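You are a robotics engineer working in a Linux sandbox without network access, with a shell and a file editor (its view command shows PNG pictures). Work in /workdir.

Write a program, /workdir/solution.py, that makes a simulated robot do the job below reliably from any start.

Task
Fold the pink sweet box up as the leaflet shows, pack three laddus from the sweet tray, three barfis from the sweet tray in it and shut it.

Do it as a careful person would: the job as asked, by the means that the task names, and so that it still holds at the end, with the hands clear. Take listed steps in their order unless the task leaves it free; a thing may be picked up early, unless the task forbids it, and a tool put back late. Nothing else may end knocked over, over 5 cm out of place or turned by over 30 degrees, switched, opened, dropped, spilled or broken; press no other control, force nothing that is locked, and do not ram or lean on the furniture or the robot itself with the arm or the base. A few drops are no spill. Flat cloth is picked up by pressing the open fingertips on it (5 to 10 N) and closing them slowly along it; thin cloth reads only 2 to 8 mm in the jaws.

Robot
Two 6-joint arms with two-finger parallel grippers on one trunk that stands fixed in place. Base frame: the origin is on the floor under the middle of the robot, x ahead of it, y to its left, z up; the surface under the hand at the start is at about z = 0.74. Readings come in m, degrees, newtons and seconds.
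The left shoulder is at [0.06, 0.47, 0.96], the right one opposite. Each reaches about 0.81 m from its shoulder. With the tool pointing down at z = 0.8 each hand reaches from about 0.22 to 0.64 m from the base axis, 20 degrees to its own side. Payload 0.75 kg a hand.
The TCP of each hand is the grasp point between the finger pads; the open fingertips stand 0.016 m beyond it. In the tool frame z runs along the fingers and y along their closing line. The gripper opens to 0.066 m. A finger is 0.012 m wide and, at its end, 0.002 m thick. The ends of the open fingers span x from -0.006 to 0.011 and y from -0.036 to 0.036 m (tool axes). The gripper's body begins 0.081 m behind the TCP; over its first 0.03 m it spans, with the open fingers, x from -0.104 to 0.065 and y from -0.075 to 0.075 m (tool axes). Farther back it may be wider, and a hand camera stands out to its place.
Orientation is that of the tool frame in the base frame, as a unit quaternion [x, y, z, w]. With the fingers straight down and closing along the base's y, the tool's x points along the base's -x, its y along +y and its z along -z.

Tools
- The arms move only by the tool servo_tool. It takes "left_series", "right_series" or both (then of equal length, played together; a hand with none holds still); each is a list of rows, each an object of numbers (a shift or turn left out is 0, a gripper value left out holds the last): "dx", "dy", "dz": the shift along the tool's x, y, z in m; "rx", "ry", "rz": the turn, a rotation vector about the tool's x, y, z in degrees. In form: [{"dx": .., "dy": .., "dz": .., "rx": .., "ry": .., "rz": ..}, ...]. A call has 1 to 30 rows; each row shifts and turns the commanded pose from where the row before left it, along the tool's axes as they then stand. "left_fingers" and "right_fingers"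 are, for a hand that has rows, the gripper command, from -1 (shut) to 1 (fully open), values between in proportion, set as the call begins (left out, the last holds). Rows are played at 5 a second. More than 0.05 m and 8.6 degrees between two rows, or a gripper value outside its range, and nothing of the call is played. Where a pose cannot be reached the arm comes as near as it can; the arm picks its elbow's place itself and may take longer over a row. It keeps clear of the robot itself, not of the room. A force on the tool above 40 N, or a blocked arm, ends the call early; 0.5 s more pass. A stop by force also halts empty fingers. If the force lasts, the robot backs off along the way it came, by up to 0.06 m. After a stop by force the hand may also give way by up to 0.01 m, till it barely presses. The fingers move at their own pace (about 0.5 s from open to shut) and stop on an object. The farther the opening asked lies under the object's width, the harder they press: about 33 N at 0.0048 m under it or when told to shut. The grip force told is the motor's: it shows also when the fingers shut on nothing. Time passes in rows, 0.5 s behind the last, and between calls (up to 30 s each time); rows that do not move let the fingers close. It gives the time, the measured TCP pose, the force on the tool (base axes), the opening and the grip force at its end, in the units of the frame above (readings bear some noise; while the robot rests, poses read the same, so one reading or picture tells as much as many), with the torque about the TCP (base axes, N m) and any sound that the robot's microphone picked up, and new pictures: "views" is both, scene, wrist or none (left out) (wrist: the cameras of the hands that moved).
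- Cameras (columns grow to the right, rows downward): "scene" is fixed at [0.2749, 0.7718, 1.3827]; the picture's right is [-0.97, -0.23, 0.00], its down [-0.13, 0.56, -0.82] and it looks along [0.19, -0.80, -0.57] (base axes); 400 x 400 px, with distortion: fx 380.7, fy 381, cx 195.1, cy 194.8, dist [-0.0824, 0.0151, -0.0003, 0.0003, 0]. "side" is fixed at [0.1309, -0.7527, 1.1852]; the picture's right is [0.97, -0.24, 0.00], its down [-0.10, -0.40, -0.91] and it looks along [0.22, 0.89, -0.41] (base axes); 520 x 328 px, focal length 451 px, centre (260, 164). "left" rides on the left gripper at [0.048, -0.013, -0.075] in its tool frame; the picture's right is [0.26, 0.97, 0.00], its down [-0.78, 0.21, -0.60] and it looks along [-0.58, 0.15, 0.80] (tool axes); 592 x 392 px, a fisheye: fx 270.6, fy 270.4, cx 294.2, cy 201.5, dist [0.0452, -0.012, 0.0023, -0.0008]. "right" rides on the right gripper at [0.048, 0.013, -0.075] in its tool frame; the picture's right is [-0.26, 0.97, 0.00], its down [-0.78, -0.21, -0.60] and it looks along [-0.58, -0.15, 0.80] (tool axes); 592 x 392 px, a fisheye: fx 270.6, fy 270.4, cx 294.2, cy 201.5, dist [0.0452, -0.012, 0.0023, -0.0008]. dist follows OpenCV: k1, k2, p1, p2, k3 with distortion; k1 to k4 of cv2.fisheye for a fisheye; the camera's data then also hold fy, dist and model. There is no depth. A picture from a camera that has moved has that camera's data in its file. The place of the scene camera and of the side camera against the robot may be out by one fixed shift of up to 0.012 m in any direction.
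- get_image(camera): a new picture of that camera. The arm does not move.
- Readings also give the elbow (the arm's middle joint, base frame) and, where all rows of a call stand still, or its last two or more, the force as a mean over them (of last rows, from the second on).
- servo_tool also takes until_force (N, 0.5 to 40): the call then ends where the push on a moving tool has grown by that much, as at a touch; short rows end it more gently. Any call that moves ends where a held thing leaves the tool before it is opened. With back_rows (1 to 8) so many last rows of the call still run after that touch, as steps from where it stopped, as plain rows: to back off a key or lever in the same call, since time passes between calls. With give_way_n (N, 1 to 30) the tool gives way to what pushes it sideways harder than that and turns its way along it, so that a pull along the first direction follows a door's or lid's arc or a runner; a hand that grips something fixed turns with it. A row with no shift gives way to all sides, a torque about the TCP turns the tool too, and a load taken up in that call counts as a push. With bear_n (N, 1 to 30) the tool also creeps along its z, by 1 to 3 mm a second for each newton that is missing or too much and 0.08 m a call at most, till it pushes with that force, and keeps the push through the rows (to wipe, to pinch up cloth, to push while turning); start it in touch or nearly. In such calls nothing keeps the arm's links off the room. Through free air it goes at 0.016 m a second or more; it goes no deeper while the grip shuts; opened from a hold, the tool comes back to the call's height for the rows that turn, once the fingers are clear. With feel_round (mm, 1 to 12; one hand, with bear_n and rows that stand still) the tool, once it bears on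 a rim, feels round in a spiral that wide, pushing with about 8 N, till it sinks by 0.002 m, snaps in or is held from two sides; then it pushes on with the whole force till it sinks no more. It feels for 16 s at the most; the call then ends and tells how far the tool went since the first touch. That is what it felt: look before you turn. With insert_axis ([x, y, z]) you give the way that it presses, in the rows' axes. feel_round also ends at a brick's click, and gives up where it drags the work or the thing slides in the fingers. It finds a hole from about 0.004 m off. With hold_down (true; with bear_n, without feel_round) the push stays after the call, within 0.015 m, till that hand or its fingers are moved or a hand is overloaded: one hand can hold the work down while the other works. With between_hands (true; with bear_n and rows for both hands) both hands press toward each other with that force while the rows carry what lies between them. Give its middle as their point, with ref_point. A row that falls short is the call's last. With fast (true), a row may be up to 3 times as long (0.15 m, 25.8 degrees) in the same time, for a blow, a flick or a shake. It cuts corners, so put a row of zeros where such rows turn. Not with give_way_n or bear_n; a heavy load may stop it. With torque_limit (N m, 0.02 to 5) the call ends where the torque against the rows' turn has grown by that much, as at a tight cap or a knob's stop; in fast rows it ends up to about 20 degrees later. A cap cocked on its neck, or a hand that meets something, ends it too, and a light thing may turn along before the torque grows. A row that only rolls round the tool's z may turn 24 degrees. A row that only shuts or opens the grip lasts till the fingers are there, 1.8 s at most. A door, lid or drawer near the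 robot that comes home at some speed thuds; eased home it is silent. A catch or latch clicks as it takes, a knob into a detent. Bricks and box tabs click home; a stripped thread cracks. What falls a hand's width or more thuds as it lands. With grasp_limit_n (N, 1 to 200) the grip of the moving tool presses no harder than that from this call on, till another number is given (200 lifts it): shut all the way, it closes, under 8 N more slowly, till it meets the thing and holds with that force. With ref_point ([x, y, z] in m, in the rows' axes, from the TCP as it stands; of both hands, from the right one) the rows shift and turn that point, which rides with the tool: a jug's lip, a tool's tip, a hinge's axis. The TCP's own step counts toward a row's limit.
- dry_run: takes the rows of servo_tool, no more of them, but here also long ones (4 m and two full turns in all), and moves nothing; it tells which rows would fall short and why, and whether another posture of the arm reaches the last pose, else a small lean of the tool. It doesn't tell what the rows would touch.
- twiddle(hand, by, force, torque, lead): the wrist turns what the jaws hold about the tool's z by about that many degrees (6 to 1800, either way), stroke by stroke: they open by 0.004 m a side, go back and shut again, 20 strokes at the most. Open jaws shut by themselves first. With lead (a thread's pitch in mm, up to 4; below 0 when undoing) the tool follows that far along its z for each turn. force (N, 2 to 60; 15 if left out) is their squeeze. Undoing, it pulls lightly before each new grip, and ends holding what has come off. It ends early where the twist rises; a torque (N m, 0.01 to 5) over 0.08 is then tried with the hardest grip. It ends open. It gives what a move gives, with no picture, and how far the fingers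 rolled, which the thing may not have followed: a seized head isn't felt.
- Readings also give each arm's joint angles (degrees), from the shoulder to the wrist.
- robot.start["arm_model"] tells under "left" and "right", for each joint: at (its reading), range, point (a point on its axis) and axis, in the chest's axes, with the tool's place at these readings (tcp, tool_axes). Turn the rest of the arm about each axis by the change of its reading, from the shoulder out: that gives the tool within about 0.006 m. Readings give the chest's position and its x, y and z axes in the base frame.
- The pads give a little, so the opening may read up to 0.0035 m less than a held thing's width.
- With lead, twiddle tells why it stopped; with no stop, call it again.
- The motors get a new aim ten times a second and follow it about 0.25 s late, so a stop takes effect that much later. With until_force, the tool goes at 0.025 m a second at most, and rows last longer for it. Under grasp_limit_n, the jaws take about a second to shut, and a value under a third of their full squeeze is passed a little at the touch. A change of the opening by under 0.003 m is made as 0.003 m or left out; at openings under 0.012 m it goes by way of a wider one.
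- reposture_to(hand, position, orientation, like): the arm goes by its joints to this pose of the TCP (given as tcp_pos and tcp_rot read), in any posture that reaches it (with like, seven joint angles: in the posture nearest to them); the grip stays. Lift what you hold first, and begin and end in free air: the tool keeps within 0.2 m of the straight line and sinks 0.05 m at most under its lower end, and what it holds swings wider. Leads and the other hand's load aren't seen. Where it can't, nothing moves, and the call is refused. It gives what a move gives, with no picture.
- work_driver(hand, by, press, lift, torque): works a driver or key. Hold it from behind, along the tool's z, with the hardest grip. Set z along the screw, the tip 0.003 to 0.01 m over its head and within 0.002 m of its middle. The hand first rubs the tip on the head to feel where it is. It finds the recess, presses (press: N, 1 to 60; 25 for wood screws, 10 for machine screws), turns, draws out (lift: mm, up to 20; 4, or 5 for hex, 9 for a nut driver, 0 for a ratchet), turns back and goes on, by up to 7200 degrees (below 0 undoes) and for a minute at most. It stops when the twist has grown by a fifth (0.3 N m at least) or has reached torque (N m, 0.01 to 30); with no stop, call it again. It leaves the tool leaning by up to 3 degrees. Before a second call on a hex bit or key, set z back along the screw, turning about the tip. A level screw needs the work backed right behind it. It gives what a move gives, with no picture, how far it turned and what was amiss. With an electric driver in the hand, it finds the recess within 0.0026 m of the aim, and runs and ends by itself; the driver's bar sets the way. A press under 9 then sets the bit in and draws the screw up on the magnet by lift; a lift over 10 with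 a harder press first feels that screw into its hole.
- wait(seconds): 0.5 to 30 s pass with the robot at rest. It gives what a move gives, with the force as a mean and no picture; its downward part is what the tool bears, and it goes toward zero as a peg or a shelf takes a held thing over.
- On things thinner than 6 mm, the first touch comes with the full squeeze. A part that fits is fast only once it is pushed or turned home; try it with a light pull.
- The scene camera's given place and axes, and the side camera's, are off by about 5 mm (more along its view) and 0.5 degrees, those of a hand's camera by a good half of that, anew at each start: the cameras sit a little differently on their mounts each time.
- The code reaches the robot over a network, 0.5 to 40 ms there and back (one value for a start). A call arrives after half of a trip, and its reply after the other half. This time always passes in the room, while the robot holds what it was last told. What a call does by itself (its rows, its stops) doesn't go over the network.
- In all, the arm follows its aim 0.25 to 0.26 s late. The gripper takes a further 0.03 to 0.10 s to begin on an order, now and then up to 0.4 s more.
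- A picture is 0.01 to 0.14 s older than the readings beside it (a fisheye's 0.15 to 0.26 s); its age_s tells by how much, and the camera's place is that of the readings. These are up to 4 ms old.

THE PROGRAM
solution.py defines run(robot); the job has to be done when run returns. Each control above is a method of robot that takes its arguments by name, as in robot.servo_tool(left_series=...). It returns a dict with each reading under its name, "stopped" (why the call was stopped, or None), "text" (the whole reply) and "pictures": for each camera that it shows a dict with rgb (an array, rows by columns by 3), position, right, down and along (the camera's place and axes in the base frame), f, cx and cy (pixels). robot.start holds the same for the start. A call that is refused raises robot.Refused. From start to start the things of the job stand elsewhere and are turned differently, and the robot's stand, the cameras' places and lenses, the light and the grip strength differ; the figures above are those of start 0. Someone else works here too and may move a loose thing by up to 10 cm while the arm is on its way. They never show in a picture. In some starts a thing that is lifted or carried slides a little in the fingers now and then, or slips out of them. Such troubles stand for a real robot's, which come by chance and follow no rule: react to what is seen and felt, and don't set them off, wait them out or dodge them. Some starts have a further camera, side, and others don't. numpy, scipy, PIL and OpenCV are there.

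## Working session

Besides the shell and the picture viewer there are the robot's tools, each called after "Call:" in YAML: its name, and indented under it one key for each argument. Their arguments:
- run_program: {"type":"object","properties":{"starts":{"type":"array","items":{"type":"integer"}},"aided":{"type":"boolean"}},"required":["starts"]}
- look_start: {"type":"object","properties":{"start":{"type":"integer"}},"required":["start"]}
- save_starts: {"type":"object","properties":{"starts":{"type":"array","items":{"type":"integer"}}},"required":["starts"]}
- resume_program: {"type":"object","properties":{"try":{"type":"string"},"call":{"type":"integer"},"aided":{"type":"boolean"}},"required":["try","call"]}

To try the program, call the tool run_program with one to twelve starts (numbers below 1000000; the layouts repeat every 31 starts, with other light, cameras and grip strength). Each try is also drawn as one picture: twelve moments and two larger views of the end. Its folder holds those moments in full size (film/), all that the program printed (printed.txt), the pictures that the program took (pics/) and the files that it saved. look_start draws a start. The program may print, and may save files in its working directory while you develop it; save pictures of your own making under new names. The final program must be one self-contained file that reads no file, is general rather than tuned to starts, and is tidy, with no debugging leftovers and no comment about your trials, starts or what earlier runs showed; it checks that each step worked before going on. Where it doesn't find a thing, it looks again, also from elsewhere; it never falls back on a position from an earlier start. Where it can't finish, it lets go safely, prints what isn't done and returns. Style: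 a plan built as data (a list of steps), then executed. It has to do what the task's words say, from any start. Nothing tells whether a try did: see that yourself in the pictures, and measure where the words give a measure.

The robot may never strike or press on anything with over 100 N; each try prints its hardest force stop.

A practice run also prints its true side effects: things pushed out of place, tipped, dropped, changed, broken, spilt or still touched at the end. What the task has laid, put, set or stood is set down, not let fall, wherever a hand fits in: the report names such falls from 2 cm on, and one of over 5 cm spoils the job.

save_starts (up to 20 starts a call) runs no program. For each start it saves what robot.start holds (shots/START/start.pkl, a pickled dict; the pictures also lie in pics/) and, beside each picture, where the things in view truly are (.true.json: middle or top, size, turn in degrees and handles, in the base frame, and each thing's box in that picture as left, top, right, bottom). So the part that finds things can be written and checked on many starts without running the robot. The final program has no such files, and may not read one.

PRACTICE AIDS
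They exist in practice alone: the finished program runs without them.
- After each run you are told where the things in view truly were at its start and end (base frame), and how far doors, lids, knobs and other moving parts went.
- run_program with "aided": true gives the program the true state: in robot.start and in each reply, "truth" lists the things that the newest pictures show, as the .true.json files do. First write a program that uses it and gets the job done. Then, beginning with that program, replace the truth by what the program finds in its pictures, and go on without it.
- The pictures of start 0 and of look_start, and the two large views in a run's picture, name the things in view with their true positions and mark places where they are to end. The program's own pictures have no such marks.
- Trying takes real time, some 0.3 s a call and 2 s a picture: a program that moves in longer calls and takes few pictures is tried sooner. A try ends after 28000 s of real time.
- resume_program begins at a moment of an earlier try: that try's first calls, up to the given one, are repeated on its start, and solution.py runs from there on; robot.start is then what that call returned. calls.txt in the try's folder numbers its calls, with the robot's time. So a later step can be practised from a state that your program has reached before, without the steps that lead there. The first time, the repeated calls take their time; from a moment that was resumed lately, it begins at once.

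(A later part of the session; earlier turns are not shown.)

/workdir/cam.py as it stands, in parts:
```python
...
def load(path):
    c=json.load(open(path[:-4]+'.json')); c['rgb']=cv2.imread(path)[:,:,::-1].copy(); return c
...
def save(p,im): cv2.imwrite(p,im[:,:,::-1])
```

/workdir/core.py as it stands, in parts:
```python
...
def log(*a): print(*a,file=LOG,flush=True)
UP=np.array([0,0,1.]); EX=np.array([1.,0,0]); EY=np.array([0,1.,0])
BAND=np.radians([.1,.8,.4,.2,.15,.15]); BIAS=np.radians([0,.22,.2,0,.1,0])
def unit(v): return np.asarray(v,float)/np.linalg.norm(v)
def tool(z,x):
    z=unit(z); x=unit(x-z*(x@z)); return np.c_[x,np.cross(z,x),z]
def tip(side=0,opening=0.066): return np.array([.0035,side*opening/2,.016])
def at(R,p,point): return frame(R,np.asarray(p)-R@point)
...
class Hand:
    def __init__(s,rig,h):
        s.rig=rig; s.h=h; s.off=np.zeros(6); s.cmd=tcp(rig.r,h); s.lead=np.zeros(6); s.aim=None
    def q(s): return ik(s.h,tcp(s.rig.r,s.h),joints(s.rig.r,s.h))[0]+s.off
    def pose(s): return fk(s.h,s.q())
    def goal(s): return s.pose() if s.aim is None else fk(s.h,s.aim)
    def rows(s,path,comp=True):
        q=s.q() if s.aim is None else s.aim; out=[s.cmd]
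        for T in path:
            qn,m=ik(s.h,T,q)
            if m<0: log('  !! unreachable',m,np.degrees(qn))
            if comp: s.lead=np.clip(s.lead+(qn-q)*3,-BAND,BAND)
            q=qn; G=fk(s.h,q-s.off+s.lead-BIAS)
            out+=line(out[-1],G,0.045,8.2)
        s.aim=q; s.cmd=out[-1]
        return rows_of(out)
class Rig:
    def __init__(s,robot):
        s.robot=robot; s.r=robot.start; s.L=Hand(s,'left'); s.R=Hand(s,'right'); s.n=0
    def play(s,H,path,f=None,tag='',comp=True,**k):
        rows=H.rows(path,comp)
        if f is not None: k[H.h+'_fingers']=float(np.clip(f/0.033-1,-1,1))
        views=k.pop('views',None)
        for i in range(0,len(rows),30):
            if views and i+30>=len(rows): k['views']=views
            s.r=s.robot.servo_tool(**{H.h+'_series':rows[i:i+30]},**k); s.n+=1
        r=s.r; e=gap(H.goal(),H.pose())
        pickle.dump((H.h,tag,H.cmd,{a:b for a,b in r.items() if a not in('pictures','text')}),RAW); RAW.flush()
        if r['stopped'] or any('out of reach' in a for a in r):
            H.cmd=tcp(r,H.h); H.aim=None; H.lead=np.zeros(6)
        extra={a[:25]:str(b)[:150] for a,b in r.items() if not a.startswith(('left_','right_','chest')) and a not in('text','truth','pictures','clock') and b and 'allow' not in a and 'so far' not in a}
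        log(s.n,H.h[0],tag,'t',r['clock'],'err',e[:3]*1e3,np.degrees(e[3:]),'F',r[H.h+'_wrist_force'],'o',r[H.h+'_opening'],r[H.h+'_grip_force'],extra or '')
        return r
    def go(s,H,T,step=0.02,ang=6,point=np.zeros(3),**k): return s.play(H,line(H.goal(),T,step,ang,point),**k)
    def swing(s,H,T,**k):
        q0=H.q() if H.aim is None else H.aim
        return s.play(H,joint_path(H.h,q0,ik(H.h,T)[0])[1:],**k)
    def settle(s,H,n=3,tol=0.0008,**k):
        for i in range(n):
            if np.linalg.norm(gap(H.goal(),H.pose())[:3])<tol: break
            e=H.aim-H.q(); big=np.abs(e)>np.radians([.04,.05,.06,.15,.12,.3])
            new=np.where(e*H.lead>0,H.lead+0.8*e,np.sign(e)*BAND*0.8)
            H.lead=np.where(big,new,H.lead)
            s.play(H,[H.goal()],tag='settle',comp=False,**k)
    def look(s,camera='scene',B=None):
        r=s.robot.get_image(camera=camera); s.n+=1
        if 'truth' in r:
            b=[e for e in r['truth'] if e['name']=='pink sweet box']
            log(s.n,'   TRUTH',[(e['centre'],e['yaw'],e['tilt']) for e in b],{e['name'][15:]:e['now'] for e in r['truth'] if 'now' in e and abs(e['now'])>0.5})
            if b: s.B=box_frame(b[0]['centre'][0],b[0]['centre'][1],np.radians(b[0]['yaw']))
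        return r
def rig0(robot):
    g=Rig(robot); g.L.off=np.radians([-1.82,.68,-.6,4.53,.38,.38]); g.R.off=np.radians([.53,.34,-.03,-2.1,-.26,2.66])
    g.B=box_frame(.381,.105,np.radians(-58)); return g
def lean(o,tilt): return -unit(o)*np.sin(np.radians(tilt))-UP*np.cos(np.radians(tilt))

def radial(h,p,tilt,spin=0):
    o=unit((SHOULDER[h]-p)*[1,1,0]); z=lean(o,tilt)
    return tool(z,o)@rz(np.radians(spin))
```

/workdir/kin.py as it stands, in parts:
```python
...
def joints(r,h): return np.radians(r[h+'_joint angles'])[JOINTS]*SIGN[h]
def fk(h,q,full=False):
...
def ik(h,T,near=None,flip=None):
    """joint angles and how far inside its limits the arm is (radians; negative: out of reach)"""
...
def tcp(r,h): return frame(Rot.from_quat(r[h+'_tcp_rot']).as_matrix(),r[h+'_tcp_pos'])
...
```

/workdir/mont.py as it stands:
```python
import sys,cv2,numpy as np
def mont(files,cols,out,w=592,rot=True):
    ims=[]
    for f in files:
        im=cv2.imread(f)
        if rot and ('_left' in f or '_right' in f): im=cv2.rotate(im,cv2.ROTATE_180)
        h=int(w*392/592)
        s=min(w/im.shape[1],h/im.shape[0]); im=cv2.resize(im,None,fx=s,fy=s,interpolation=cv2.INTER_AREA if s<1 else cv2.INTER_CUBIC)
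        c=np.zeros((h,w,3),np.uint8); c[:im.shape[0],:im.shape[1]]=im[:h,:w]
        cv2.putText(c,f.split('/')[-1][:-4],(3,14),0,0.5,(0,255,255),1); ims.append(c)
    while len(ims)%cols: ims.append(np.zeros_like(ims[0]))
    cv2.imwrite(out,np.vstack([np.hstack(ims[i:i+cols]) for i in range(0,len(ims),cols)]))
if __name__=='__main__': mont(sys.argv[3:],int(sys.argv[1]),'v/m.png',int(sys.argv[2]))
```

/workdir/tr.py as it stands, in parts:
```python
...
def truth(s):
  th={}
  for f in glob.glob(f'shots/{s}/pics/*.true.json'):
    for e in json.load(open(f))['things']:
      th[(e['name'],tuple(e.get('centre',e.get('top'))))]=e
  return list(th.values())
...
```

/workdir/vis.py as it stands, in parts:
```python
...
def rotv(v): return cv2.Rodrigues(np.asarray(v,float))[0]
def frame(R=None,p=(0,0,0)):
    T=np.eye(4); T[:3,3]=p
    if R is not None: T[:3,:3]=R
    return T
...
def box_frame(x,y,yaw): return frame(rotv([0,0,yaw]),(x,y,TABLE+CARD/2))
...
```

```bash
cd /workdir; cat > kp1.py <<'E'
from kin import *
import pickle,glob,sys
np.set_printoptions(suppress=True,precision=2,linewidth=200)
def raw(d):
    f=open(d+'/raw.pkl','rb'); out=[]
    while True:
        try: out.append(pickle.load(f))
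        except EOFError: return out
if __name__=='__main__':
  D=raw(sorted(glob.glob('runs/*'))[-1]); E=[];Tq=[]
  for h,tag,C,r in D:
    if tag!='press' or r['stopped']: continue
    q=ik(h,tcp(r,h),joints(r,h))[0]; qc=ik(h,C,q)[0]; J=fk(h,q,True)[1]
    E.append(q-qc); Tq.append(J.T@np.r_[r[h+'_wrist_force'],r[h+'_wrist_torque']])
    if len(E)%3==1: print(h[0],np.degrees(E[-1]),Tq[-1],r[h+'_wrist_force'],r[h+'_wrist_torque'])
  E,Tq=map(np.array,(E,Tq))
  for j in range(6):
    X=np.c_[E[:,j],np.ones(len(E))]; w=np.linalg.lstsq(X,Tq[:,j],rcond=None)[0]; print(j,w,(Tq[:,j]-X@w).std().round(3),Tq[:,j].std().round(3))
E
python3 kp1.py
```

```text
l [-0.27 -0.4  -0.16 -1.12  0.16  0.8 ] [ 0.09 -0.5  -0.33  0.02 -0.01  0.03] [0.4, 0.2, 1.3] [-0.03, 0.07, -0.03]
l [-0.18 -1.89  0.07 -1.34  1.64  1.09] [ 0.25 -9.35  0.48  0.15  3.28  0.08] [-12.9, 5.0, 33.6] [0.16, 0.56, -0.12]
l [ 0.36 -2.27  1.32  0.25  0.66  0.72] [ 0.08 -8.05  2.88  0.09  4.25  0.01] [-18.2, 6.0, 32.8] [0.17, 0.48, -0.03]
l [ 0.33 -0.69  0.13 -0.04 -0.09  0.39] [-0.11 -1.55  0.26 -0.09  0.59 -0.03] [-2.5, 0.3, 7.6] [-0.02, 0.11, 0.03]
l [-0.18 -1.66  1.4   0.26  0.41 -0.21] [-0.32 -5.4   4.04 -0.05  3.63  0.01] [-16.6, 4.4, 32.2] [0.02, 0.22, -0.02]
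l [ 1.81 -1.34  0.75  0.67  0.11  0.95] [ 1.54 -4.76  1.7   0.56  2.09  0.07] [-8.2, 8.5, 24.6] [0.06, 0.18, -0.08]
l [ 0.13 -1.1   0.62 -7.96  0.4   7.93] [-0.46 -4.7   1.26 -0.02  0.71 -0.02] [-12.4, -0.2, 15.2] [0.14, 0.13, 0.1]
l [-1.66 -2.56  0.28  7.48 -0.41 -7.63] [ -1.75 -10.52   0.05  -0.02   0.47  -0.  ] [-19.5, -2.2, 29.5] [0.07, -0.02, 0.05]
r [ 0.11 -0.69 -0.23  0.8   0.28 -0.84] [ 0.07 -0.82 -0.09 -0.01  0.23 -0.03] [-0.6, -0.2, 4.0] [-0.05, 0.1, 0.03]
r [ 0.65 -1.66  0.94  0.42  0.93  0.04] [ 0.37 -5.38  3.8   0.19  3.38  0.06] [-14.6, -7.5, 33.1] [0.01, 0.09, -0.06]
r [ 0.86 -0.3  -0.3   0.79  0.59 -0.1 ] [ 0.5  -2.62  0.14  0.2   0.86  0.03] [-3.8, -0.1, 13.2] [-0.07, 0.21, -0.02]
r [ 0.25 -1.19  0.27  0.35  0.88  0.35] [-0.41 -4.74  1.12 -0.04  1.38  0.04] [-11.2, -4.0, 15.2] [-0.1, 0.18, -0.06]
r [ 1.62 -2.28 -0.68  1.05 -0.34 -0.03] [  1.65 -10.05  -2.25   0.27   0.25   0.04] [-11.0, 0.4, 25.1] [-0.04, 0.18, -0.03]
0 [55.06 -0.13] 0.295 0.723
1 [241.58   0.34] 1.45 3.501
2 [177.65  -0.1 ] 0.834 2.243
3 [ 0.12 -0.02] 0.227 0.228
4 [113.49   0.36] 1.01 1.481
5 [-0.11  0.  ] 0.046 0.049
```

```bash
cd /workdir
python3 - <<'E'
s=open('core.py').read()
s=s.replace("def unit(","STIFF=np.array([50,255,210,14,100,10.])\ndef unit(")
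s=s.replace("s.lead=np.zeros(6); s.aim=None\n","s.lead=np.zeros(6); s.aim=None; s.push=np.zeros(3); s.point=tip()\n",1)
s=s.replace("""    def rows(s,path,comp=True):
        q=s.q() if s.aim is None else s.aim; out=[s.cmd]
        for T in path:
""","""    def rows(s,path,comp=True,push=None):
        q=s.q() if s.aim is None else s.aim; out=[s.cmd]
        f0=s.push; f1=s.push if push is None else np.asarray(push,float); s.push=f1
        for i,T in enumerate(path):
""").replace("q=qn; G=fk(s.h,q-s.off+s.lead-BIAS)","""F=f0+(f1-f0)*(i+1)/len(path); J=fk(s.h,qn,True)[1]
            give=J.T@np.r_[F,np.cross(T[:3,:3]@s.point,F)]/STIFF
            q=qn; G=fk(s.h,q-s.off+s.lead-BIAS+give)""")
s=s.replace("comp=True,**k):\n        rows=H.rows(path,comp)","comp=True,push=None,**k):\n        rows=H.rows(path,comp,push)")
open('core.py','w').write(s)
E
cat > solution.py <<'E'
import sys; sys.path.insert(0,'/workdir')
from core import *
def run(robot):
    g=rig0(robot); L,R=g.L,g.R; B=g.B; X,Y=B[:3,0],B[:3,1]
    P=lambda x,y,z:put(B,[x/1e3,y/1e3,z/1e3-CARD/2])
    o=-X; R0=tool(lean(o,2.5),-Y); sd=np.sign(R0[:,1]@o); w=0.056; tp=tip(-sd,w); L.point=tp
    p0=P(-86,0,2.8)
    g.swing(L,at(R0,p0+UP*.05,tp),f=w,tag='over')
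    g.go(L,at(R0,p0+UP*.004,tp),tag='near'); g.settle(L)
    g.go(L,at(R0,p0,tp),tag='touch',step=0.002)
    g.play(L,[L.goal()]*3,push=-UP*8,tag='press'); g.look('left')
    r=g.play(L,[L.goal()]*5,f=0,grasp_limit_n=4,tag='pinch'); g.look('left')
    w=r['left_opening']; tp=tip(-sd,w); p0=put(L.goal(),tp); L.point=tp
    for a in (10,20,30,40,50):
        g.go(L,at(tool(lean(o,2.5-a),-Y),p0,tp),point=tp,ang=2.5,tag=f'roll {a}'); g.look('left')
    g.look('side')
    g.play(L,[L.goal()]*3,f=0.066,tag='open'); g.look('left')
    g.go(L,frame(None,UP*.06)@L.goal(),push=UP*0,tag='up'); g.look('left')
    robot.wait(seconds=20); g.look('left')
E
```

```text
(no output)
```

Call:
run_program:
  starts: [0]
  aided: true

```text
start 0: the program ran to its end; ended at 45 s after 27 calls; force stops 0; side effects: none; picture: runs/009_start0/film.png
truly, at the start (base frame, m): pink sweet box middle [0.381, 0.105, 0.741], turned -58.0 degrees; laddu middle [0.314, -0.228, 0.76], turned -97.0 degrees; pink sweet box inside top [0.383, 0.106, 0.743], turned -58.0 degrees; laddu middle [0.464, -0.22, 0.76], turned -177.0 degrees; laddu middle [0.389, -0.224, 0.76], turned -137.0 degrees; barfi middle [0.46, -0.144, 0.754], turned 89.0 degrees; barfi middle [0.385, -0.148, 0.754], turned 94.0 degrees; barfi middle [0.31, -0.152, 0.754], turned 99.0 degrees; sweet tray middle [0.387, -0.186, 0.747], turned 93.0 degrees; pink sweet box front wall middle [0.304, 0.056, 0.741], turned to -0.0 degrees (shut 90.0, open 0.0); pink sweet box wall top middle [0.282, 0.043, 0.741], turned to -0.0 degrees (shut 90.0, open 0.0); pink sweet box inner wall middle [0.26, 0.029, 0.741], turned to 0.0 degrees (shut 90.0, open 0.0); pink sweet box left front ear middle [0.241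, 0.152, 0.741], turned to -0.0 degrees (shut 90.0, open 0.0); pink sweet box left side middle [0.321, 0.202, 0.741], turned to 0.0 degrees (shut 90.0, open 0.0); pink sweet box right front ear middle [0.362, -0.041, 0.741], turned to -0.0 degrees (shut 90.0, open 0.0); pink sweet box right side middle [0.442, 0.008, 0.741], turned to 0.0 degrees (shut 90.0, open 0.0)
truly, at the end (base frame, m): pink sweet box middle [0.378, 0.108, 0.742], turned -58.0 degrees; laddu middle [0.314, -0.228, 0.76], turned -97.0 degrees; pink sweet box inside top [0.379, 0.109, 0.743], turned -58.0 degrees; laddu middle [0.464, -0.22, 0.76], turned -177.0 degrees; laddu middle [0.389, -0.224, 0.76], turned -137.0 degrees; barfi middle [0.46, -0.144, 0.754], turned 89.0 degrees; barfi middle [0.385, -0.148, 0.754], turned 94.0 degrees; barfi middle [0.31, -0.152, 0.754], turned 99.0 degrees; pink sweet box left side middle [0.318, 0.205, 0.742], turned to 0.0 degrees (shut 90.0, open 0.0); pink sweet box left back ear middle [0.396, 0.253, 0.742], turned to -0.0 degrees (shut 90.0, open 0.0); pink sweet box left front ear middle [0.238, 0.156, 0.742], turned to 1.0 degrees (shut 90.0, open 0.0); pink sweet box back wall middle [0.456, 0.156, 0.742], turned to -0.0 degrees (shut 90.0, open 0.0); pink sweet box front wall middle [0.3, 0.06, 0.742], turned to 0.9 degrees (shut 90.0, open 0.0); pink sweet box wall top middle [0.278, 0.047, 0.742], turned to 0.5 degrees (shut 90.0, open 0.0); pink sweet box inner wall middle [0.256, 0.033, 0.743], turned to 0.4 degrees (shut 90.0, open 0.0); pink sweet box left lid wing middle [0.478, 0.291, 0.742], turned to 0.2 degrees (shut 90.0, open 0.0)
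truly, parts that move: pink sweet box front wall turns from 90 (shut) to 0 (open) degrees: -0 at the start, -0 to 0.9 on the way, 0.9 at the end; pink sweet box wall top turns from 90 (shut) to 0 (open) degrees: -0 at the start, -0 to 0.5 on the way, 0.5 at the end; pink sweet box inner wall turns from 90 (shut) to 0 (open) degrees: 0 at the start, 0 to 0.4 on the way, 0.4 at the end; pink sweet box left front ear turns from 90 (shut) to 0 (open) degrees: -0 at the start, -0 to 1 on the way, 1 at the end; pink sweet box left side turns from 90 (shut) to 0 (open) degrees: 0 at the start, 0 to 10 on the way, 0 at the end; pink sweet box right front ear turns from 90 (shut) to 0 (open) degrees: -0 at the start, -0 to -0 on the way, -0 at the end; pink sweet box right side turns from 90 (shut) to 0 (open) degrees: 0 at the start, 0 to 0 on the way, 0 at the end; pink sweet box left back ear turns from 90 (shut) to 0 (open) degrees: 0 at the start, 0 to 0 on the way, -0 at the end
```

```bash
cd /workdir; cat > last <<'E'
#!/bin/bash
ls -d /workdir/runs/* | tail -1
E
chmod +x last; cut -c1-260 $(./last)/log.txt; python3 mont.py 4 400 $(ls $(./last)/pics/*.png | grep -v 000_)
```

```text
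1 l over t 2.4 err [ 1.3 -1.9  3.4] [-0.6  0.1  0.1] F [2.4, -1.8, -1.5] o 0.0559 0.0 
2 l near t 3.5 err [ 0.6 -1.5  1.6] [-0.5  0.1  0.5] F [0.4, -0.3, 0.0] o 0.0559 0.0 
3 l settle t 4.2 err [ 0.  -1.   0.2] [-0.5  0.1  0.2] F [0.1, -0.5, 1.5] o 0.0559 0.2 
4 l settle t 4.9 err [ 0.4 -0.5 -0.9] [ 0.1  0.1 -0.3] F [-0.7, 1.3, 0.7] o 0.0559 0.1 
5 l settle t 5.8 err [ 0.7 -0.9  0.3] [-0.1 -0.1 -0.3] F [1.3, -1.4, -2.1] o 0.0559 0.0 
6 l touch t 6.9 err [ 0.7 -2.1  1.3] [-0.6 -0.2  0.2] F [0.2, -0.2, 0.8] o 0.0559 0.1 
7 l press t 8.0 err [-1.4  0.  -2.1] [-0.2  0.1 -0.1] F [0.4, 0.2, 8.1] o 0.0562 0.5 
8    TRUTH [([0.381, 0.105, 0.741], -58.0, 0)] {}
9 l pinch t 14.4 err [-1.  -0.8 -1.8] [-0.2  0.1 -0.1] F [0.8, -0.2, 9.5] o 0.0481 3.2 
10    TRUTH [([0.379, 0.107, 0.741], -58.0, 0)] {}
11 l roll 10 t 15.9 err [-1.4  0.1 -1.9] [ 0.   0.2 -0.3] F [-2.5, 2.8, 7.7] o 0.0451 4.6 
12    TRUTH [([0.38, 0.107, 0.741], -58.0, 0)] {'left side': 10.0}
13 l roll 20 t 17.4 err [-1.3 -0.5 -4.4] [-0.   0.5  0.2] F [-1.8, 1.1, 1.9] o 0.0263 0.2 
14    TRUTH [([0.377, 0.11, 0.742], -58.0, 0)] {}
15 l roll 30 t 18.8 err [-2.5  0.1 -6.4] [0.2 0.4 0.3] F [-1.8, 1.4, 1.2] o 0.0 1.3 
16    TRUTH [([0.377, 0.11, 0.742], -58.0, 0)] {}
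17 l roll 40 t 20.4 err [-1.9 -1.1 -7.4] [-0.3  0.4  0.4] F [-2.3, 1.3, 1.0] o 0.0 1.1 
18    TRUTH [([0.377, 0.11, 0.742], -58.0, 0)] {}
19 l roll 50 t 21.7 err [-1.9 -1.4 -7.3] [-0.7  0.4  0.3] F [-2.7, 3.3, 1.4] o 0.0 0.9 
20    TRUTH [([0.377, 0.11, 0.742], -58.0, 0)] {}
21    TRUTH [([0.377, 0.11, 0.742], -58.0, 0)] {}
22 l open t 23.3 err [-0.7 -1.6  3.9] [0.  0.7 0.1] F [-3.9, 4.9, 20.8] o 0.0625 0.0 
23    TRUTH [([0.378, 0.11, 0.741], -58.0, 0)] {}
24 l up t 24.7 err [ 0.9 -1.9 -1.5] [-0.4 -0.1 -0.1] F [3.0, -3.5, -1.4] o 0.0655 0.0 
25    TRUTH [([0.378, 0.108, 0.742], -58.0, 0)] {'left front ear': 1.0, 'front wall': 0.9}
26    TRUTH [([0.378, 0.108, 0.742], -58.0, 0)] {'left front ear': 1.0, 'front wall': 0.9}
```

View /workdir/v/m.png

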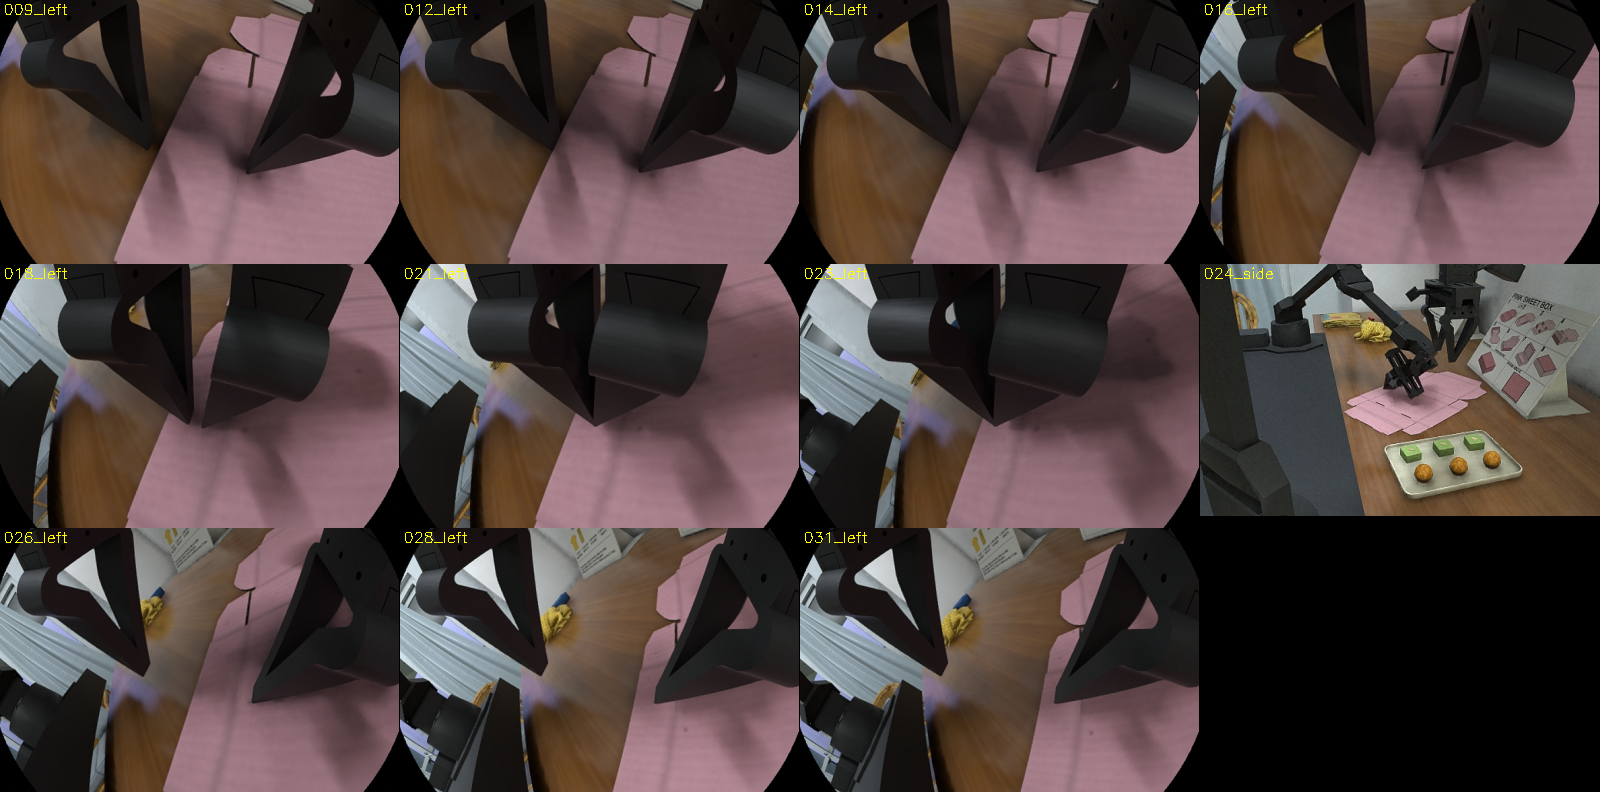

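```bash
cd /workdir; python3 -c "
from kp1 import *
for h,tag,C,r in raw('runs/009_start0'):
  print(tag,[(e['now'],e['centre']) for e in r['truth'] if e['name'].endswith('left side')],len(r['truth']))
"
```

```text
over [(0.0, [0.321, 0.202, 0.741])] 16
near [(0.0, [0.321, 0.202, 0.741])] 16
settle [(0.0, [0.321, 0.202, 0.741])] 16
settle [(0.0, [0.321, 0.202, 0.741])] 16
settle [(0.0, [0.321, 0.202, 0.741])] 16
touch [(0.0, [0.321, 0.202, 0.741])] 16
press [(0.0, [0.321, 0.202, 0.741])] 16
pinch [(0.0, [0.319, 0.204, 0.742])] 16
roll 10 [(10.0, [0.319, 0.204, 0.745])] 16
roll 20 [(0.0, [0.317, 0.207, 0.742])] 16
roll 30 [(0.0, [0.317, 0.207, 0.742])] 16
roll 40 [(0.0, [0.317, 0.207, 0.742])] 16
roll 50 [(0.0, [0.317, 0.207, 0.742])] 16
open [(0.0, [0.318, 0.207, 0.742])] 16
up [(0.0, [0.318, 0.205, 0.742])] 16
```

```bash
cd /workdir; python3 - <<'E'
s=open('core.py').read()
s=s.replace("r[H.h+'_grip_force'],extra or '')","r[H.h+'_grip_force'],s.truth(r),extra or '')")
s=s.replace("    def look(s,","""    def truth(s,r):
        if 'truth' not in r: return ''
        b=[e for e in r['truth'] if e['name']=='pink sweet box']; out=''
        if b:
            e=b[0]; s.B=box_frame(e['centre'][0],e['centre'][1],np.radians(e['yaw'])); out='%d,%d,%d,%d%s '%(*np.round(np.array(e['centre'])*1e3),e['yaw'],',tilt%s'%e['tilt'] if e['tilt'] else '')
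        s.ang={NAMES[e['name'][15:]]:e['now'] for e in r['truth'] if 'now' in e}
        return out+' '.join('%s=%.1f'%(k,v) for k,v in s.ang.items() if abs(v)>1.2)
    def look(s,""")
i=s.index("        if 'truth' in r:\n            b=[e for e in r['truth'] if e['name']=='pink sweet box']\n            log"); j=s.index("        return r\ndef rig0")
s=s[:i]+"        log(s.n,'   look',camera,s.truth(r))\n"+s[j:]
s=s.replace("def unit(","NAMES={'left side':'sideL','right side':'sideR','front wall':'front','wall top':'top','inner wall':'inner','back wall':'back','lid':'lid','lid flap':'tuck','left front ear':'fearL','right front ear':'fearR','left back ear':'bearL','right back ear':'bearR','left lid wing':'wingL','right lid wing':'wingR'}\ndef unit(",1)
s=s.replace("log(s.n,H.h[0],tag,'t',r['clock'],'err',e[:3]*1e3,np.degrees(e[3:]),'F',r[H.h+'_wrist_force'],'o',r[H.h+'_opening'],","log(s.n,H.h[0],tag,'e%.1f,%.1f,%.1f|%.1f'%(*e[:3]*1e3,np.degrees(np.linalg.norm(e[3:]))),'F%.0f,%.0f,%.0f'%tuple(r[H.h+'_wrist_force']),'o%.1f'%(r[H.h+'_opening']*1e3),")
open('core.py','w').write(s)
E
cat > solution.py <<'E'
import sys; sys.path.insert(0,'/workdir')
from core import *
def run(robot):
    g=rig0(robot); L,R=g.L,g.R
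    P=lambda x,y,z:put(g.B,[x/1e3,y/1e3,z/1e3-CARD/2])
    for N,press,xin,t0 in((2,6,-80,2.5),(4,12,-80,1),(7,14,-78,1),(3,6,-80,4)):
        log('---',N,press,xin,t0)
        X,Y=g.B[:3,0],g.B[:3,1]
        o=-X; R0=tool(lean(o,t0),-Y); sd=np.sign(R0[:,1]@o); w=(139+xin)/1e3; tp=tip(-sd,w); L.point=tp
        p0=P(xin,0,2.8)
        g.swing(L,at(R0,p0+UP*.03,tp),f=w,grasp_limit_n=200,tag='over')
        g.go(L,at(R0,p0+UP*.002,tp),tag='near',step=0.006)
        g.go(L,at(R0,p0,tp),tag='touch',step=0.001)
        g.play(L,[L.goal()]*3,push=-UP*press,tag='press')
        r=g.play(L,[L.goal()]*2,f=0,grasp_limit_n=N,tag='pinch')
        w=r['left_opening']; tp=tip(-sd,w); p0=put(L.goal(),tp); L.point=tp
        for a in range(4,40,4):
            g.go(L,at(tool(lean(o,t0-a),-Y),p0,tp),point=tp,ang=2,tag=f'roll {a}')
            if a>=12 and g.ang['sideL']<a/4: break
        g.go(L,frame(None,UP*.01)@L.goal(),push=UP*0,f=0.06,tag='up')
        g.go(L,frame(None,UP*.05)@L.goal(),tag='up')
        if g.ang['sideL']>3: break
E
```

```text
(no output)
```

Call:
run_program:
  starts: [0]
  aided: true

```text
start 0: the program ran to its end; ended at 68 s after 40 calls; force stops 0; side effects: none; picture: runs/010_start0/film.png
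truly, at the start (base frame, m): pink sweet box middle [0.381, 0.105, 0.741], turned -58.0 degrees; laddu middle [0.314, -0.228, 0.76], turned -97.0 degrees; pink sweet box inside top [0.383, 0.106, 0.743], turned -58.0 degrees; laddu middle [0.464, -0.22, 0.76], turned -177.0 degrees; laddu middle [0.389, -0.224, 0.76], turned -137.0 degrees; barfi middle [0.46, -0.144, 0.754], turned 89.0 degrees; barfi middle [0.385, -0.148, 0.754], turned 94.0 degrees; barfi middle [0.31, -0.152, 0.754], turned 99.0 degrees; sweet tray middle [0.387, -0.186, 0.747], turned 93.0 degrees; pink sweet box front wall middle [0.304, 0.056, 0.741], turned to -0.0 degrees (shut 90.0, open 0.0); pink sweet box wall top middle [0.282, 0.043, 0.741], turned to -0.0 degrees (shut 90.0, open 0.0); pink sweet box inner wall middle [0.26, 0.029, 0.741], turned to 0.0 degrees (shut 90.0, open 0.0); pink sweet box left front ear middle [0.241, 0.152, 0.741], turned to -0.0 degrees (shut 90.0, open 0.0); pink sweet box left side middle [0.321, 0.202, 0.741], turned to 0.0 degrees (shut 90.0, open 0.0); pink sweet box right front ear middle [0.362, -0.041, 0.741], turned to -0.0 degrees (shut 90.0, open 0.0); pink sweet box right side middle [0.442, 0.008, 0.741], turned to 0.0 degrees (shut 90.0, open 0.0)
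truly, at the end (base frame, m): pink sweet box middle [0.38, 0.106, 0.742], turned -59.0 degrees; laddu middle [0.314, -0.228, 0.76], turned -97.0 degrees; pink sweet box inside top [0.381, 0.107, 0.743], turned -59.0 degrees; laddu middle [0.464, -0.22, 0.76], turned -177.0 degrees; laddu middle [0.389, -0.224, 0.76], turned -137.0 degrees; barfi middle [0.46, -0.144, 0.754], turned 89.0 degrees; barfi middle [0.385, -0.148, 0.754], turned 94.0 degrees; barfi middle [0.31, -0.152, 0.754], turned 99.0 degrees; pink sweet box left side middle [0.32, 0.204, 0.742], turned to 0.0 degrees (shut 90.0, open 0.0); pink sweet box left back ear middle [0.398, 0.251, 0.742], turned to 0.1 degrees (shut 90.0, open 0.0); pink sweet box left front ear middle [0.24, 0.155, 0.742], turned to 0.0 degrees (shut 90.0, open 0.0); pink sweet box back wall middle [0.458, 0.154, 0.742], turned to 0.0 degrees (shut 90.0, open 0.0); pink sweet box front wall middle [0.301, 0.059, 0.742], turned to 0.0 degrees (shut 90.0, open 0.0); pink sweet box wall top middle [0.279, 0.045, 0.742], turned to -0.0 degrees (shut 90.0, open 0.0); pink sweet box left lid wing middle [0.481, 0.289, 0.742], turned to 0.0 degrees (shut 90.0, open 0.0); pink sweet box inner wall middle [0.257, 0.032, 0.742], turned to 0.0 degrees (shut 90.0, open 0.0)
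truly, parts that move: pink sweet box front wall turns from 90 (shut) to 0 (open) degrees: -0 at the start, -0 to -0 on the way, 0 at the end; pink sweet box wall top turns from 90 (shut) to 0 (open) degrees: -0 at the start, -0 to -0 on the way, -0 at the end; pink sweet box inner wall turns from 90 (shut) to 0 (open) degrees: 0 at the start, 0 to 0 on the way, 0 at the end; pink sweet box left front ear turns from 90 (shut) to 0 (open) degrees: -0 at the start, -0 to -0 on the way, 0 at the end; pink sweet box left side turns from 90 (shut) to 0 (open) degrees: 0 at the start, 0 to 6.2 on the way, 0 at the end; pink sweet box right front ear turns from 90 (shut) to 0 (open) degrees: -0 at the start, -0 to -0 on the way, -0 at the end; pink sweet box right side turns from 90 (shut) to 0 (open) degrees: 0 at the start, 0 to 0 on the way, 0 at the end; pink sweet box left back ear turns from 90 (shut) to 0 (open) degrees: 0 at the start, 0 to 0.1 on the way, 0.1 at the end
```

```bash
cd /workdir; grep -v -e over -e near $(./last)/log.txt | cut -c1-200
```

```text
--- 2 6 -80 2.5
3 l touch e0.3,-0.9,0.2|0.5 F-0,-0,2 o58.8 0.2 381,105,741,-58  
4 l press e-0.7,-0.1,-2.3|0.4 F1,-0,8 o59.2 0.4 381,105,741,-58  
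5 l pinch e-0.7,-0.6,-2.2|0.4 F1,-1,8 o53.6 4.6 380,106,741,-58  
6 l roll 4 e-1.0,-0.1,-1.9|0.2 F-3,2,5 o52.9 2.1 380,106,741,-58 sideL=4.3 
7 l roll 8 e-0.8,-1.5,-2.6|0.5 F-0,0,0 o31.8 0.0 378,108,742,-58  
8 l roll 12 e-1.6,1.0,-3.2|0.4 F-2,2,1 o14.1 0.0 378,109,742,-58  
9 l up e0.8,-3.4,1.5|0.4 F-0,0,-2 o59.9 0.1 384,102,742,-57  
10 l up e-0.3,-2.5,1.5|0.7 F-0,-1,-2 o59.9 0.1 384,102,742,-57  
--- 4 12 -80 1
13 l touch e-0.3,-2.5,1.1|0.6 F0,-1,1 o59.9 0.0 384,102,742,-57  
14 l press e-1.7,-0.7,-1.9|0.3 F-1,1,14 o59.6 0.0 384,102,741,-57  
15 l pinch e-1.7,-0.9,-1.9|0.3 F2,-2,15 o53.3 4.3 383,103,741,-58  
16 l roll 4 e-1.6,-1.1,-1.8|0.4 F-3,1,14 o53.3 3.3 383,103,741,-58 sideL=6.2 
17 l roll 8 e-0.7,-2.4,-2.6|0.3 F1,-2,7 o41.1 0.6 381,105,741,-58  
18 l roll 12 e-1.4,-0.9,-4.3|0.1 F0,-0,5 o25.5 0.2 377,111,741,-58  
19 l up e1.8,-2.6,1.7|0.4 F0,0,-1 o60.3 0.1 385,102,742,-58  
20 l up e0.2,-3.2,1.8|0.3 F-0,-0,-2 o60.3 0.1 385,102,742,-58  
--- 7 14 -78 1
23 l touch e0.4,-1.6,1.2|0.5 F0,0,2 o60.3 0.1 385,102,742,-58  
24 l press e-1.5,0.3,-2.1|0.4 F-1,1,19 o59.9 0.1 385,102,741,-58  
25 l pinch e-1.1,-0.1,-2.0|0.5 F1,-0,17 o55.1 8.4 384,103,741,-58  
26 l roll 4 e0.1,-2.4,-2.1|0.2 F2,-2,10 o42.9 1.3 382,105,741,-58  
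27 l roll 8 e-1.2,-1.3,-3.5|0.2 F0,-1,8 o25.2 1.3 377,112,741,-58  
28 l roll 12 e-2.1,-0.1,-5.7|0.5 F-0,0,7 o11.5 0.4 373,117,742,-59  
29 l up e1.4,-3.3,2.4|0.8 F-0,-0,-2 o59.9 0.1 378,110,742,-58  
30 l up e0.7,-2.3,1.1|0.7 F0,0,-2 o59.9 0.1 378,110,742,-58  
--- 3 6 -80 4
33 l touch e0.6,-1.8,1.4|0.7 F-0,-0,2 o59.9 0.1 378,110,742,-58  
34 l press e-0.3,-0.9,-0.5|0.3 F-0,0,8 o59.9 0.1 378,110,742,-58  
35 l pinch e-2.5,3.1,-1.4|1.1 F-2,3,17 o50.0 3.2 377,111,741,-58  
36 l roll 4 e-0.7,0.5,-1.5|0.6 F-2,3,6 o42.9 2.8 381,108,741,-58  
37 l roll 8 e-1.2,-0.7,-2.1|0.4 F-0,0,1 o20.4 0.1 378,110,742,-58  
38 l roll 12 e-1.5,0.8,-2.9|0.3 F-2,2,1 o0.0 2.8 378,110,742,-58  
39 l up e1.4,-3.1,1.7|0.7 F0,0,-2 o59.6 0.0 380,106,742,-59  
40 l up e1.4,-2.9,1.4|0.6 F0,0,-1 o59.6 0.0 380,106,742,-59  
```

```bash
cd /workdir; python3 -c "
from kp1 import *
off={'left':np.radians([-1.82,.68,-.6,4.53,.38,.38]),'right':np.radians([.53,.34,-.03,-2.1,-.26,2.66])}
for h,tag,C,r in raw('runs/008_start0'):
  T=fk(h,ik(h,tcp(r,h),joints(r,h))[0]+off[h])
  if tag=='near': print()
  if tag=='press': print('%.1f(%.0f)'%((min(put(T,[x,0,.016])[2] for x in(-.0015,.0085))-.74)*1e3,r[h+'_wrist_force'][2]),end=' ')
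"
python3 -c "
from cam import *
ims=[]
for n in('009','012','014','016'):
  c=load(f'runs/009_start0/pics/{n}_left.png'); im=c['rgb'][110:230,180:420][::-1,::-1]
  ims.append(cv2.resize(np.clip((im/255.)**0.6*300,0,255).astype(np.uint8),None,fx=3.3,fy=3.3,interpolation=cv2.INTER_CUBIC))
save('v/a.png',np.vstack([np.hstack(ims[:2]),np.hstack(ims[2:])]))"
```

```text
-1.3(1) -3.1(12) -3.3(24) -3.4(34) -2.5(-1) -2.7(22) -2.9(26) -3.0(33) -3.0(25) 
-0.8(1) -2.1(8) -2.2(20) -2.3(24) -2.4(32) -2.0(6) -1.9(1) -2.2(25) -2.2(20) 
0.5(1) -2.6(15) -2.7(25) -2.0(3) -2.3(3) -2.3(12) -2.6(30) -1.3(4) -1.3(28) 
0.1(1) -1.4(4) -1.5(16) -1.6(27) -1.7(33) -1.3(5) -1.5(31) -1.4(13) -1.4(16) 
-2.0(4) -2.3(15) -0.2(0) -2.3(34) -1.1(-0) -2.1(18) -1.5(1) -2.3(25) -2.2(30) 
```

View /workdir/v/a.png

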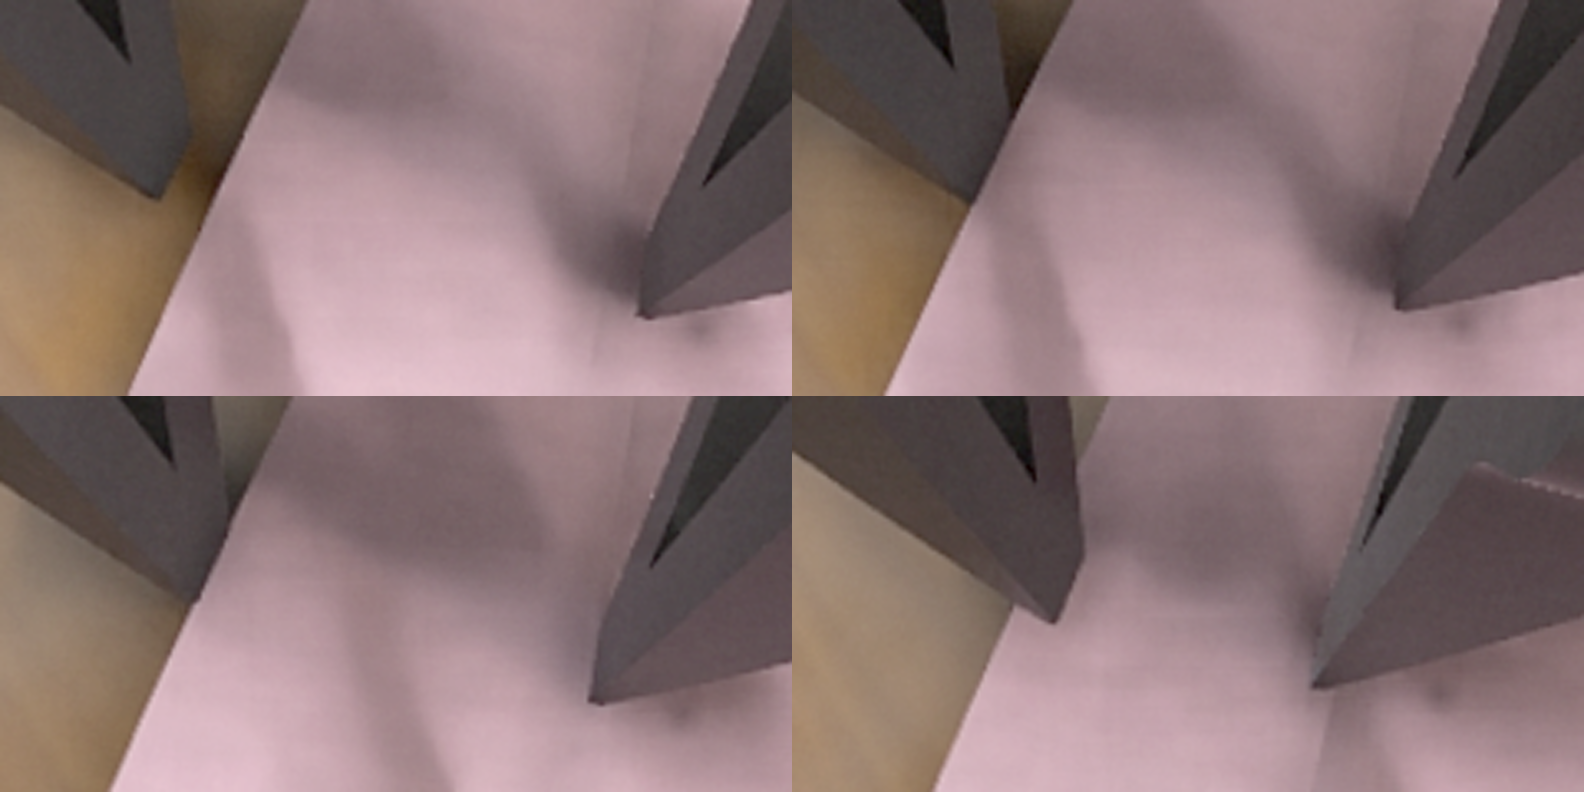

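```bash
cd /workdir; sed -i 's/side\*opening\/2,.016\]/side*opening\/2,.014]/' core.py
cat > solution.py <<'E'
import sys; sys.path.insert(0,'/workdir')
from core import *
def run(robot):
    g=rig0(robot); L,R=g.L,g.R
    P=lambda x,y,z:put(g.B,[x/1e3,y/1e3,z/1e3-CARD/2])
    X,Y=g.B[:3,0],g.B[:3,1]; o=-X
    g.swing(L,at(tool(lean(o,45),-Y),P(-150,0,60),tip(-1)),tag='over')
    Rr=radial('right',P(-20,-20,0),40,90)
    g.swing(R,at(Rr,P(-20,-20,50),tip()),f=0,tag='R over')
    g.go(R,at(Rr,P(-20,-20,5),tip()),tag='R near',step=0.008)
    g.play(R,[R.goal()]*4,push=-UP*22,tag='R press')
    for tilt,N in((45,5),(45,10),(60,8),(25,8)):
        log('---',tilt,N)
        X,Y=g.B[:3,0],g.B[:3,1]; o=-X
        Rl=tool(lean(o,tilt),-Y); sd=np.sign(Rl[:,1]@o); tp=tip(sd); L.point=tp; h=2*np.sin(np.radians(tilt))
        g.go(L,at(Rl,P(-146,0,15),tp),tag='over',point=tp)
        g.go(L,at(Rl,P(-142,0,h),tp),tag='touch',step=0.003,push=-UP*2)
        g.go(L,at(Rl,P(-136.5,0,h),tp),tag='meet',step=0.002)
        g.play(L,[L.goal()]*3,push=X*N-UP*1,tag='push')
        c=P(-91.5,0,1.4); e=put(L.pose(),tp)-c; log('edge at',put(inv(g.B),c+e)*1e3)
        for a in (3,6,9,12,16,20,25,30,36,42,50,60):
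            Q=rotv(Y*np.radians(a))
            g.go(L,at(Rl,c+Q@e,tp),push=Q@(X*N+UP*min(a/5,2.5)),tag=f'arc {a}',step=0.002)
            if a>=9 and g.ang['sideL']<1: break
        g.go(L,at(Rl,P(-150,0,50),tp),tag='up',push=UP*0)
        if g.ang['sideL']>3: break
    g.look('left')
E
```

```text
(no output)
```

Call:
run_program:
  starts: [0]
  aided: true

```text
start 0: the program ran to its end; ended at 31 s after 22 calls; force stops 0; side effects: sweet box is still touched; picture: runs/011_start0/film.png
truly, at the start (base frame, m): pink sweet box middle [0.381, 0.105, 0.741], turned -58.0 degrees; laddu middle [0.314, -0.228, 0.76], turned -97.0 degrees; pink sweet box inside top [0.383, 0.106, 0.743], turned -58.0 degrees; laddu middle [0.464, -0.22, 0.76], turned -177.0 degrees; laddu middle [0.389, -0.224, 0.76], turned -137.0 degrees; barfi middle [0.46, -0.144, 0.754], turned 89.0 degrees; barfi middle [0.385, -0.148, 0.754], turned 94.0 degrees; barfi middle [0.31, -0.152, 0.754], turned 99.0 degrees; sweet tray middle [0.387, -0.186, 0.747], turned 93.0 degrees; pink sweet box front wall middle [0.304, 0.056, 0.741], turned to -0.0 degrees (shut 90.0, open 0.0); pink sweet box wall top middle [0.282, 0.043, 0.741], turned to -0.0 degrees (shut 90.0, open 0.0); pink sweet box inner wall middle [0.26, 0.029, 0.741], turned to 0.0 degrees (shut 90.0, open 0.0); pink sweet box left front ear middle [0.241, 0.152, 0.741], turned to -0.0 degrees (shut 90.0, open 0.0); pink sweet box left side middle [0.321, 0.202, 0.741], turned to 0.0 degrees (shut 90.0, open 0.0); pink sweet box right front ear middle [0.362, -0.041, 0.741], turned to -0.0 degrees (shut 90.0, open 0.0); pink sweet box right side middle [0.442, 0.008, 0.741], turned to 0.0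 degrees (shut 90.0, open 0.0)
truly, at the end (base frame, m): pink sweet box middle [0.383, 0.105, 0.741], turned -58.0 degrees; laddu middle [0.314, -0.228, 0.76], turned -97.0 degrees; pink sweet box inside top [0.384, 0.106, 0.743], turned -58.0 degrees; laddu middle [0.464, -0.22, 0.76], turned -177.0 degrees; laddu middle [0.389, -0.224, 0.76], turned -137.0 degrees; barfi middle [0.46, -0.144, 0.754], turned 89.0 degrees; barfi middle [0.385, -0.148, 0.754], turned 94.0 degrees; barfi middle [0.31, -0.152, 0.754], turned 99.0 degrees; pink sweet box front wall middle [0.305, 0.057, 0.741], turned to 0.0 degrees (shut 90.0, open 0.0); pink sweet box left side middle [0.324, 0.2, 0.752], turned to 26.8 degrees (shut 90.0, open 0.0); pink sweet box wall top middle [0.283, 0.043, 0.742], turned to -0.0 degrees (shut 90.0, open 0.0); pink sweet box left back ear middle [0.401, 0.248, 0.752], turned to 0.0 degrees (shut 90.0, open 0.0); pink sweet box back wall middle [0.461, 0.154, 0.741], turned to 0.0 degrees (shut 90.0, open 0.0); pink sweet box inner wall middle [0.261, 0.03, 0.742], turned to -0.0 degrees (shut 90.0, open 0.0); pink sweet box left front ear middle [0.244, 0.15, 0.752], turned to 0.0 degrees (shut 90.0, open 0.0); pink sweet box right side middle [0.443, 0.008, 0.741], turned to 0.0 degrees (shut 90.0, open 0.0)
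truly, parts that move: pink sweet box front wall turns from 90 (shut) to 0 (open) degrees: -0 at the start, -0 to -0 on the way, 0 at the end; pink sweet box wall top turns from 90 (shut) to 0 (open) degrees: -0 at the start, -0 to -0 on the way, -0 at the end; pink sweet box inner wall turns from 90 (shut) to 0 (open) degrees: 0 at the start, 0 to 0 on the way, -0 at the end; pink sweet box left front ear turns from 90 (shut) to 0 (open) degrees: -0 at the start, -0 to -0 on the way, 0 at the end; pink sweet box left side turns from 90 (shut) to 0 (open) degrees: 0 at the start, 0 to 60.7 on the way, 26.8 at the end; pink sweet box right front ear turns from 90 (shut) to 0 (open) degrees: -0 at the start, -0 to -0 on the way, -0 at the end; pink sweet box right side turns from 90 (shut) to 0 (open) degrees: 0 at the start, 0 to 0 on the way, 0 at the end; pink sweet box left back ear turns from 90 (shut) to 0 (open) degrees: 0 at the start, 0 to 0 on the way, 0 at the end
```

```bash
cd /workdir; grep -v -e over $(./last)/log.txt | cut -c1-200
```

```text
3 r R near e0.8,0.8,-0.8|0.3 F-2,-4,3 o0.0 24.9 382,106,741,-58  
4 r R press e1.1,1.5,-1.5|0.3 F1,3,25 o0.0 25.2 382,107,741,-58  
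--- 45 5
6 l touch e-0.9,-2.0,0.4|0.3 F-1,2,5 o65.9 0.1 382,107,741,-58  
7 l meet e-2.1,1.7,-0.2|0.9 F-12,12,23 o65.1 0.0 382,107,741,-58  
8 l push e1.0,-2.8,0.8|1.0 F-4,6,1 o65.9 0.0 382,106,741,-58  
edge at [-134.3   -0.6    0.8]
9 l arc 3 e0.3,-0.0,0.1|0.7 F-7,9,-3 o65.9 0.3 382,106,741,-58 sideL=1.7 
10 l arc 6 e0.5,-0.2,-1.4|0.7 F-7,11,-4 o65.9 0.2 382,106,741,-58 sideL=2.6 
11 l arc 9 e0.5,-0.2,-1.5|0.7 F-6,11,-4 o65.9 0.0 382,106,741,-58 sideL=5.3 
12 l arc 12 e0.6,-0.3,-0.8|0.7 F-7,11,-4 o65.9 0.5 382,106,741,-58 sideL=9.2 
13 l arc 16 e0.5,-0.1,-0.9|0.7 F-6,10,-4 o65.9 0.8 382,106,741,-58 sideL=12.6 
14 l arc 20 e0.4,-0.2,0.0|0.3 F-6,9,-5 o65.9 0.1 382,106,741,-58 sideL=17.2 
15 l arc 25 e0.4,-0.1,0.1|0.5 F-5,10,-3 o65.9 0.2 382,106,741,-58 sideL=22.1 
16 l arc 30 e-0.0,0.4,-1.0|0.7 F-6,9,-2 o65.9 0.1 382,106,741,-58 sideL=25.0 
17 l arc 36 e0.4,-0.5,1.0|0.3 F-6,9,0 o65.9 0.1 382,105,741,-58 sideL=33.6 
18 l arc 42 e0.8,-1.5,2.9|0.3 F-4,7,-0 o65.9 0.1 383,105,741,-58 sideL=42.1 
19 l arc 50 e1.1,-2.1,3.8|0.7 F-4,6,1 o65.9 0.1 383,105,741,-58 sideL=50.8 
20 l arc 60 e1.3,-2.1,4.0|0.9 F-3,6,1 o65.9 0.0 383,105,741,-58 sideL=60.7 
21 l up e0.9,-3.3,4.6|1.0 F2,0,-2 o65.9 0.0 383,105,741,-58 sideL=26.8 
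22    look left 383,105,741,-58 sideL=26.8
```

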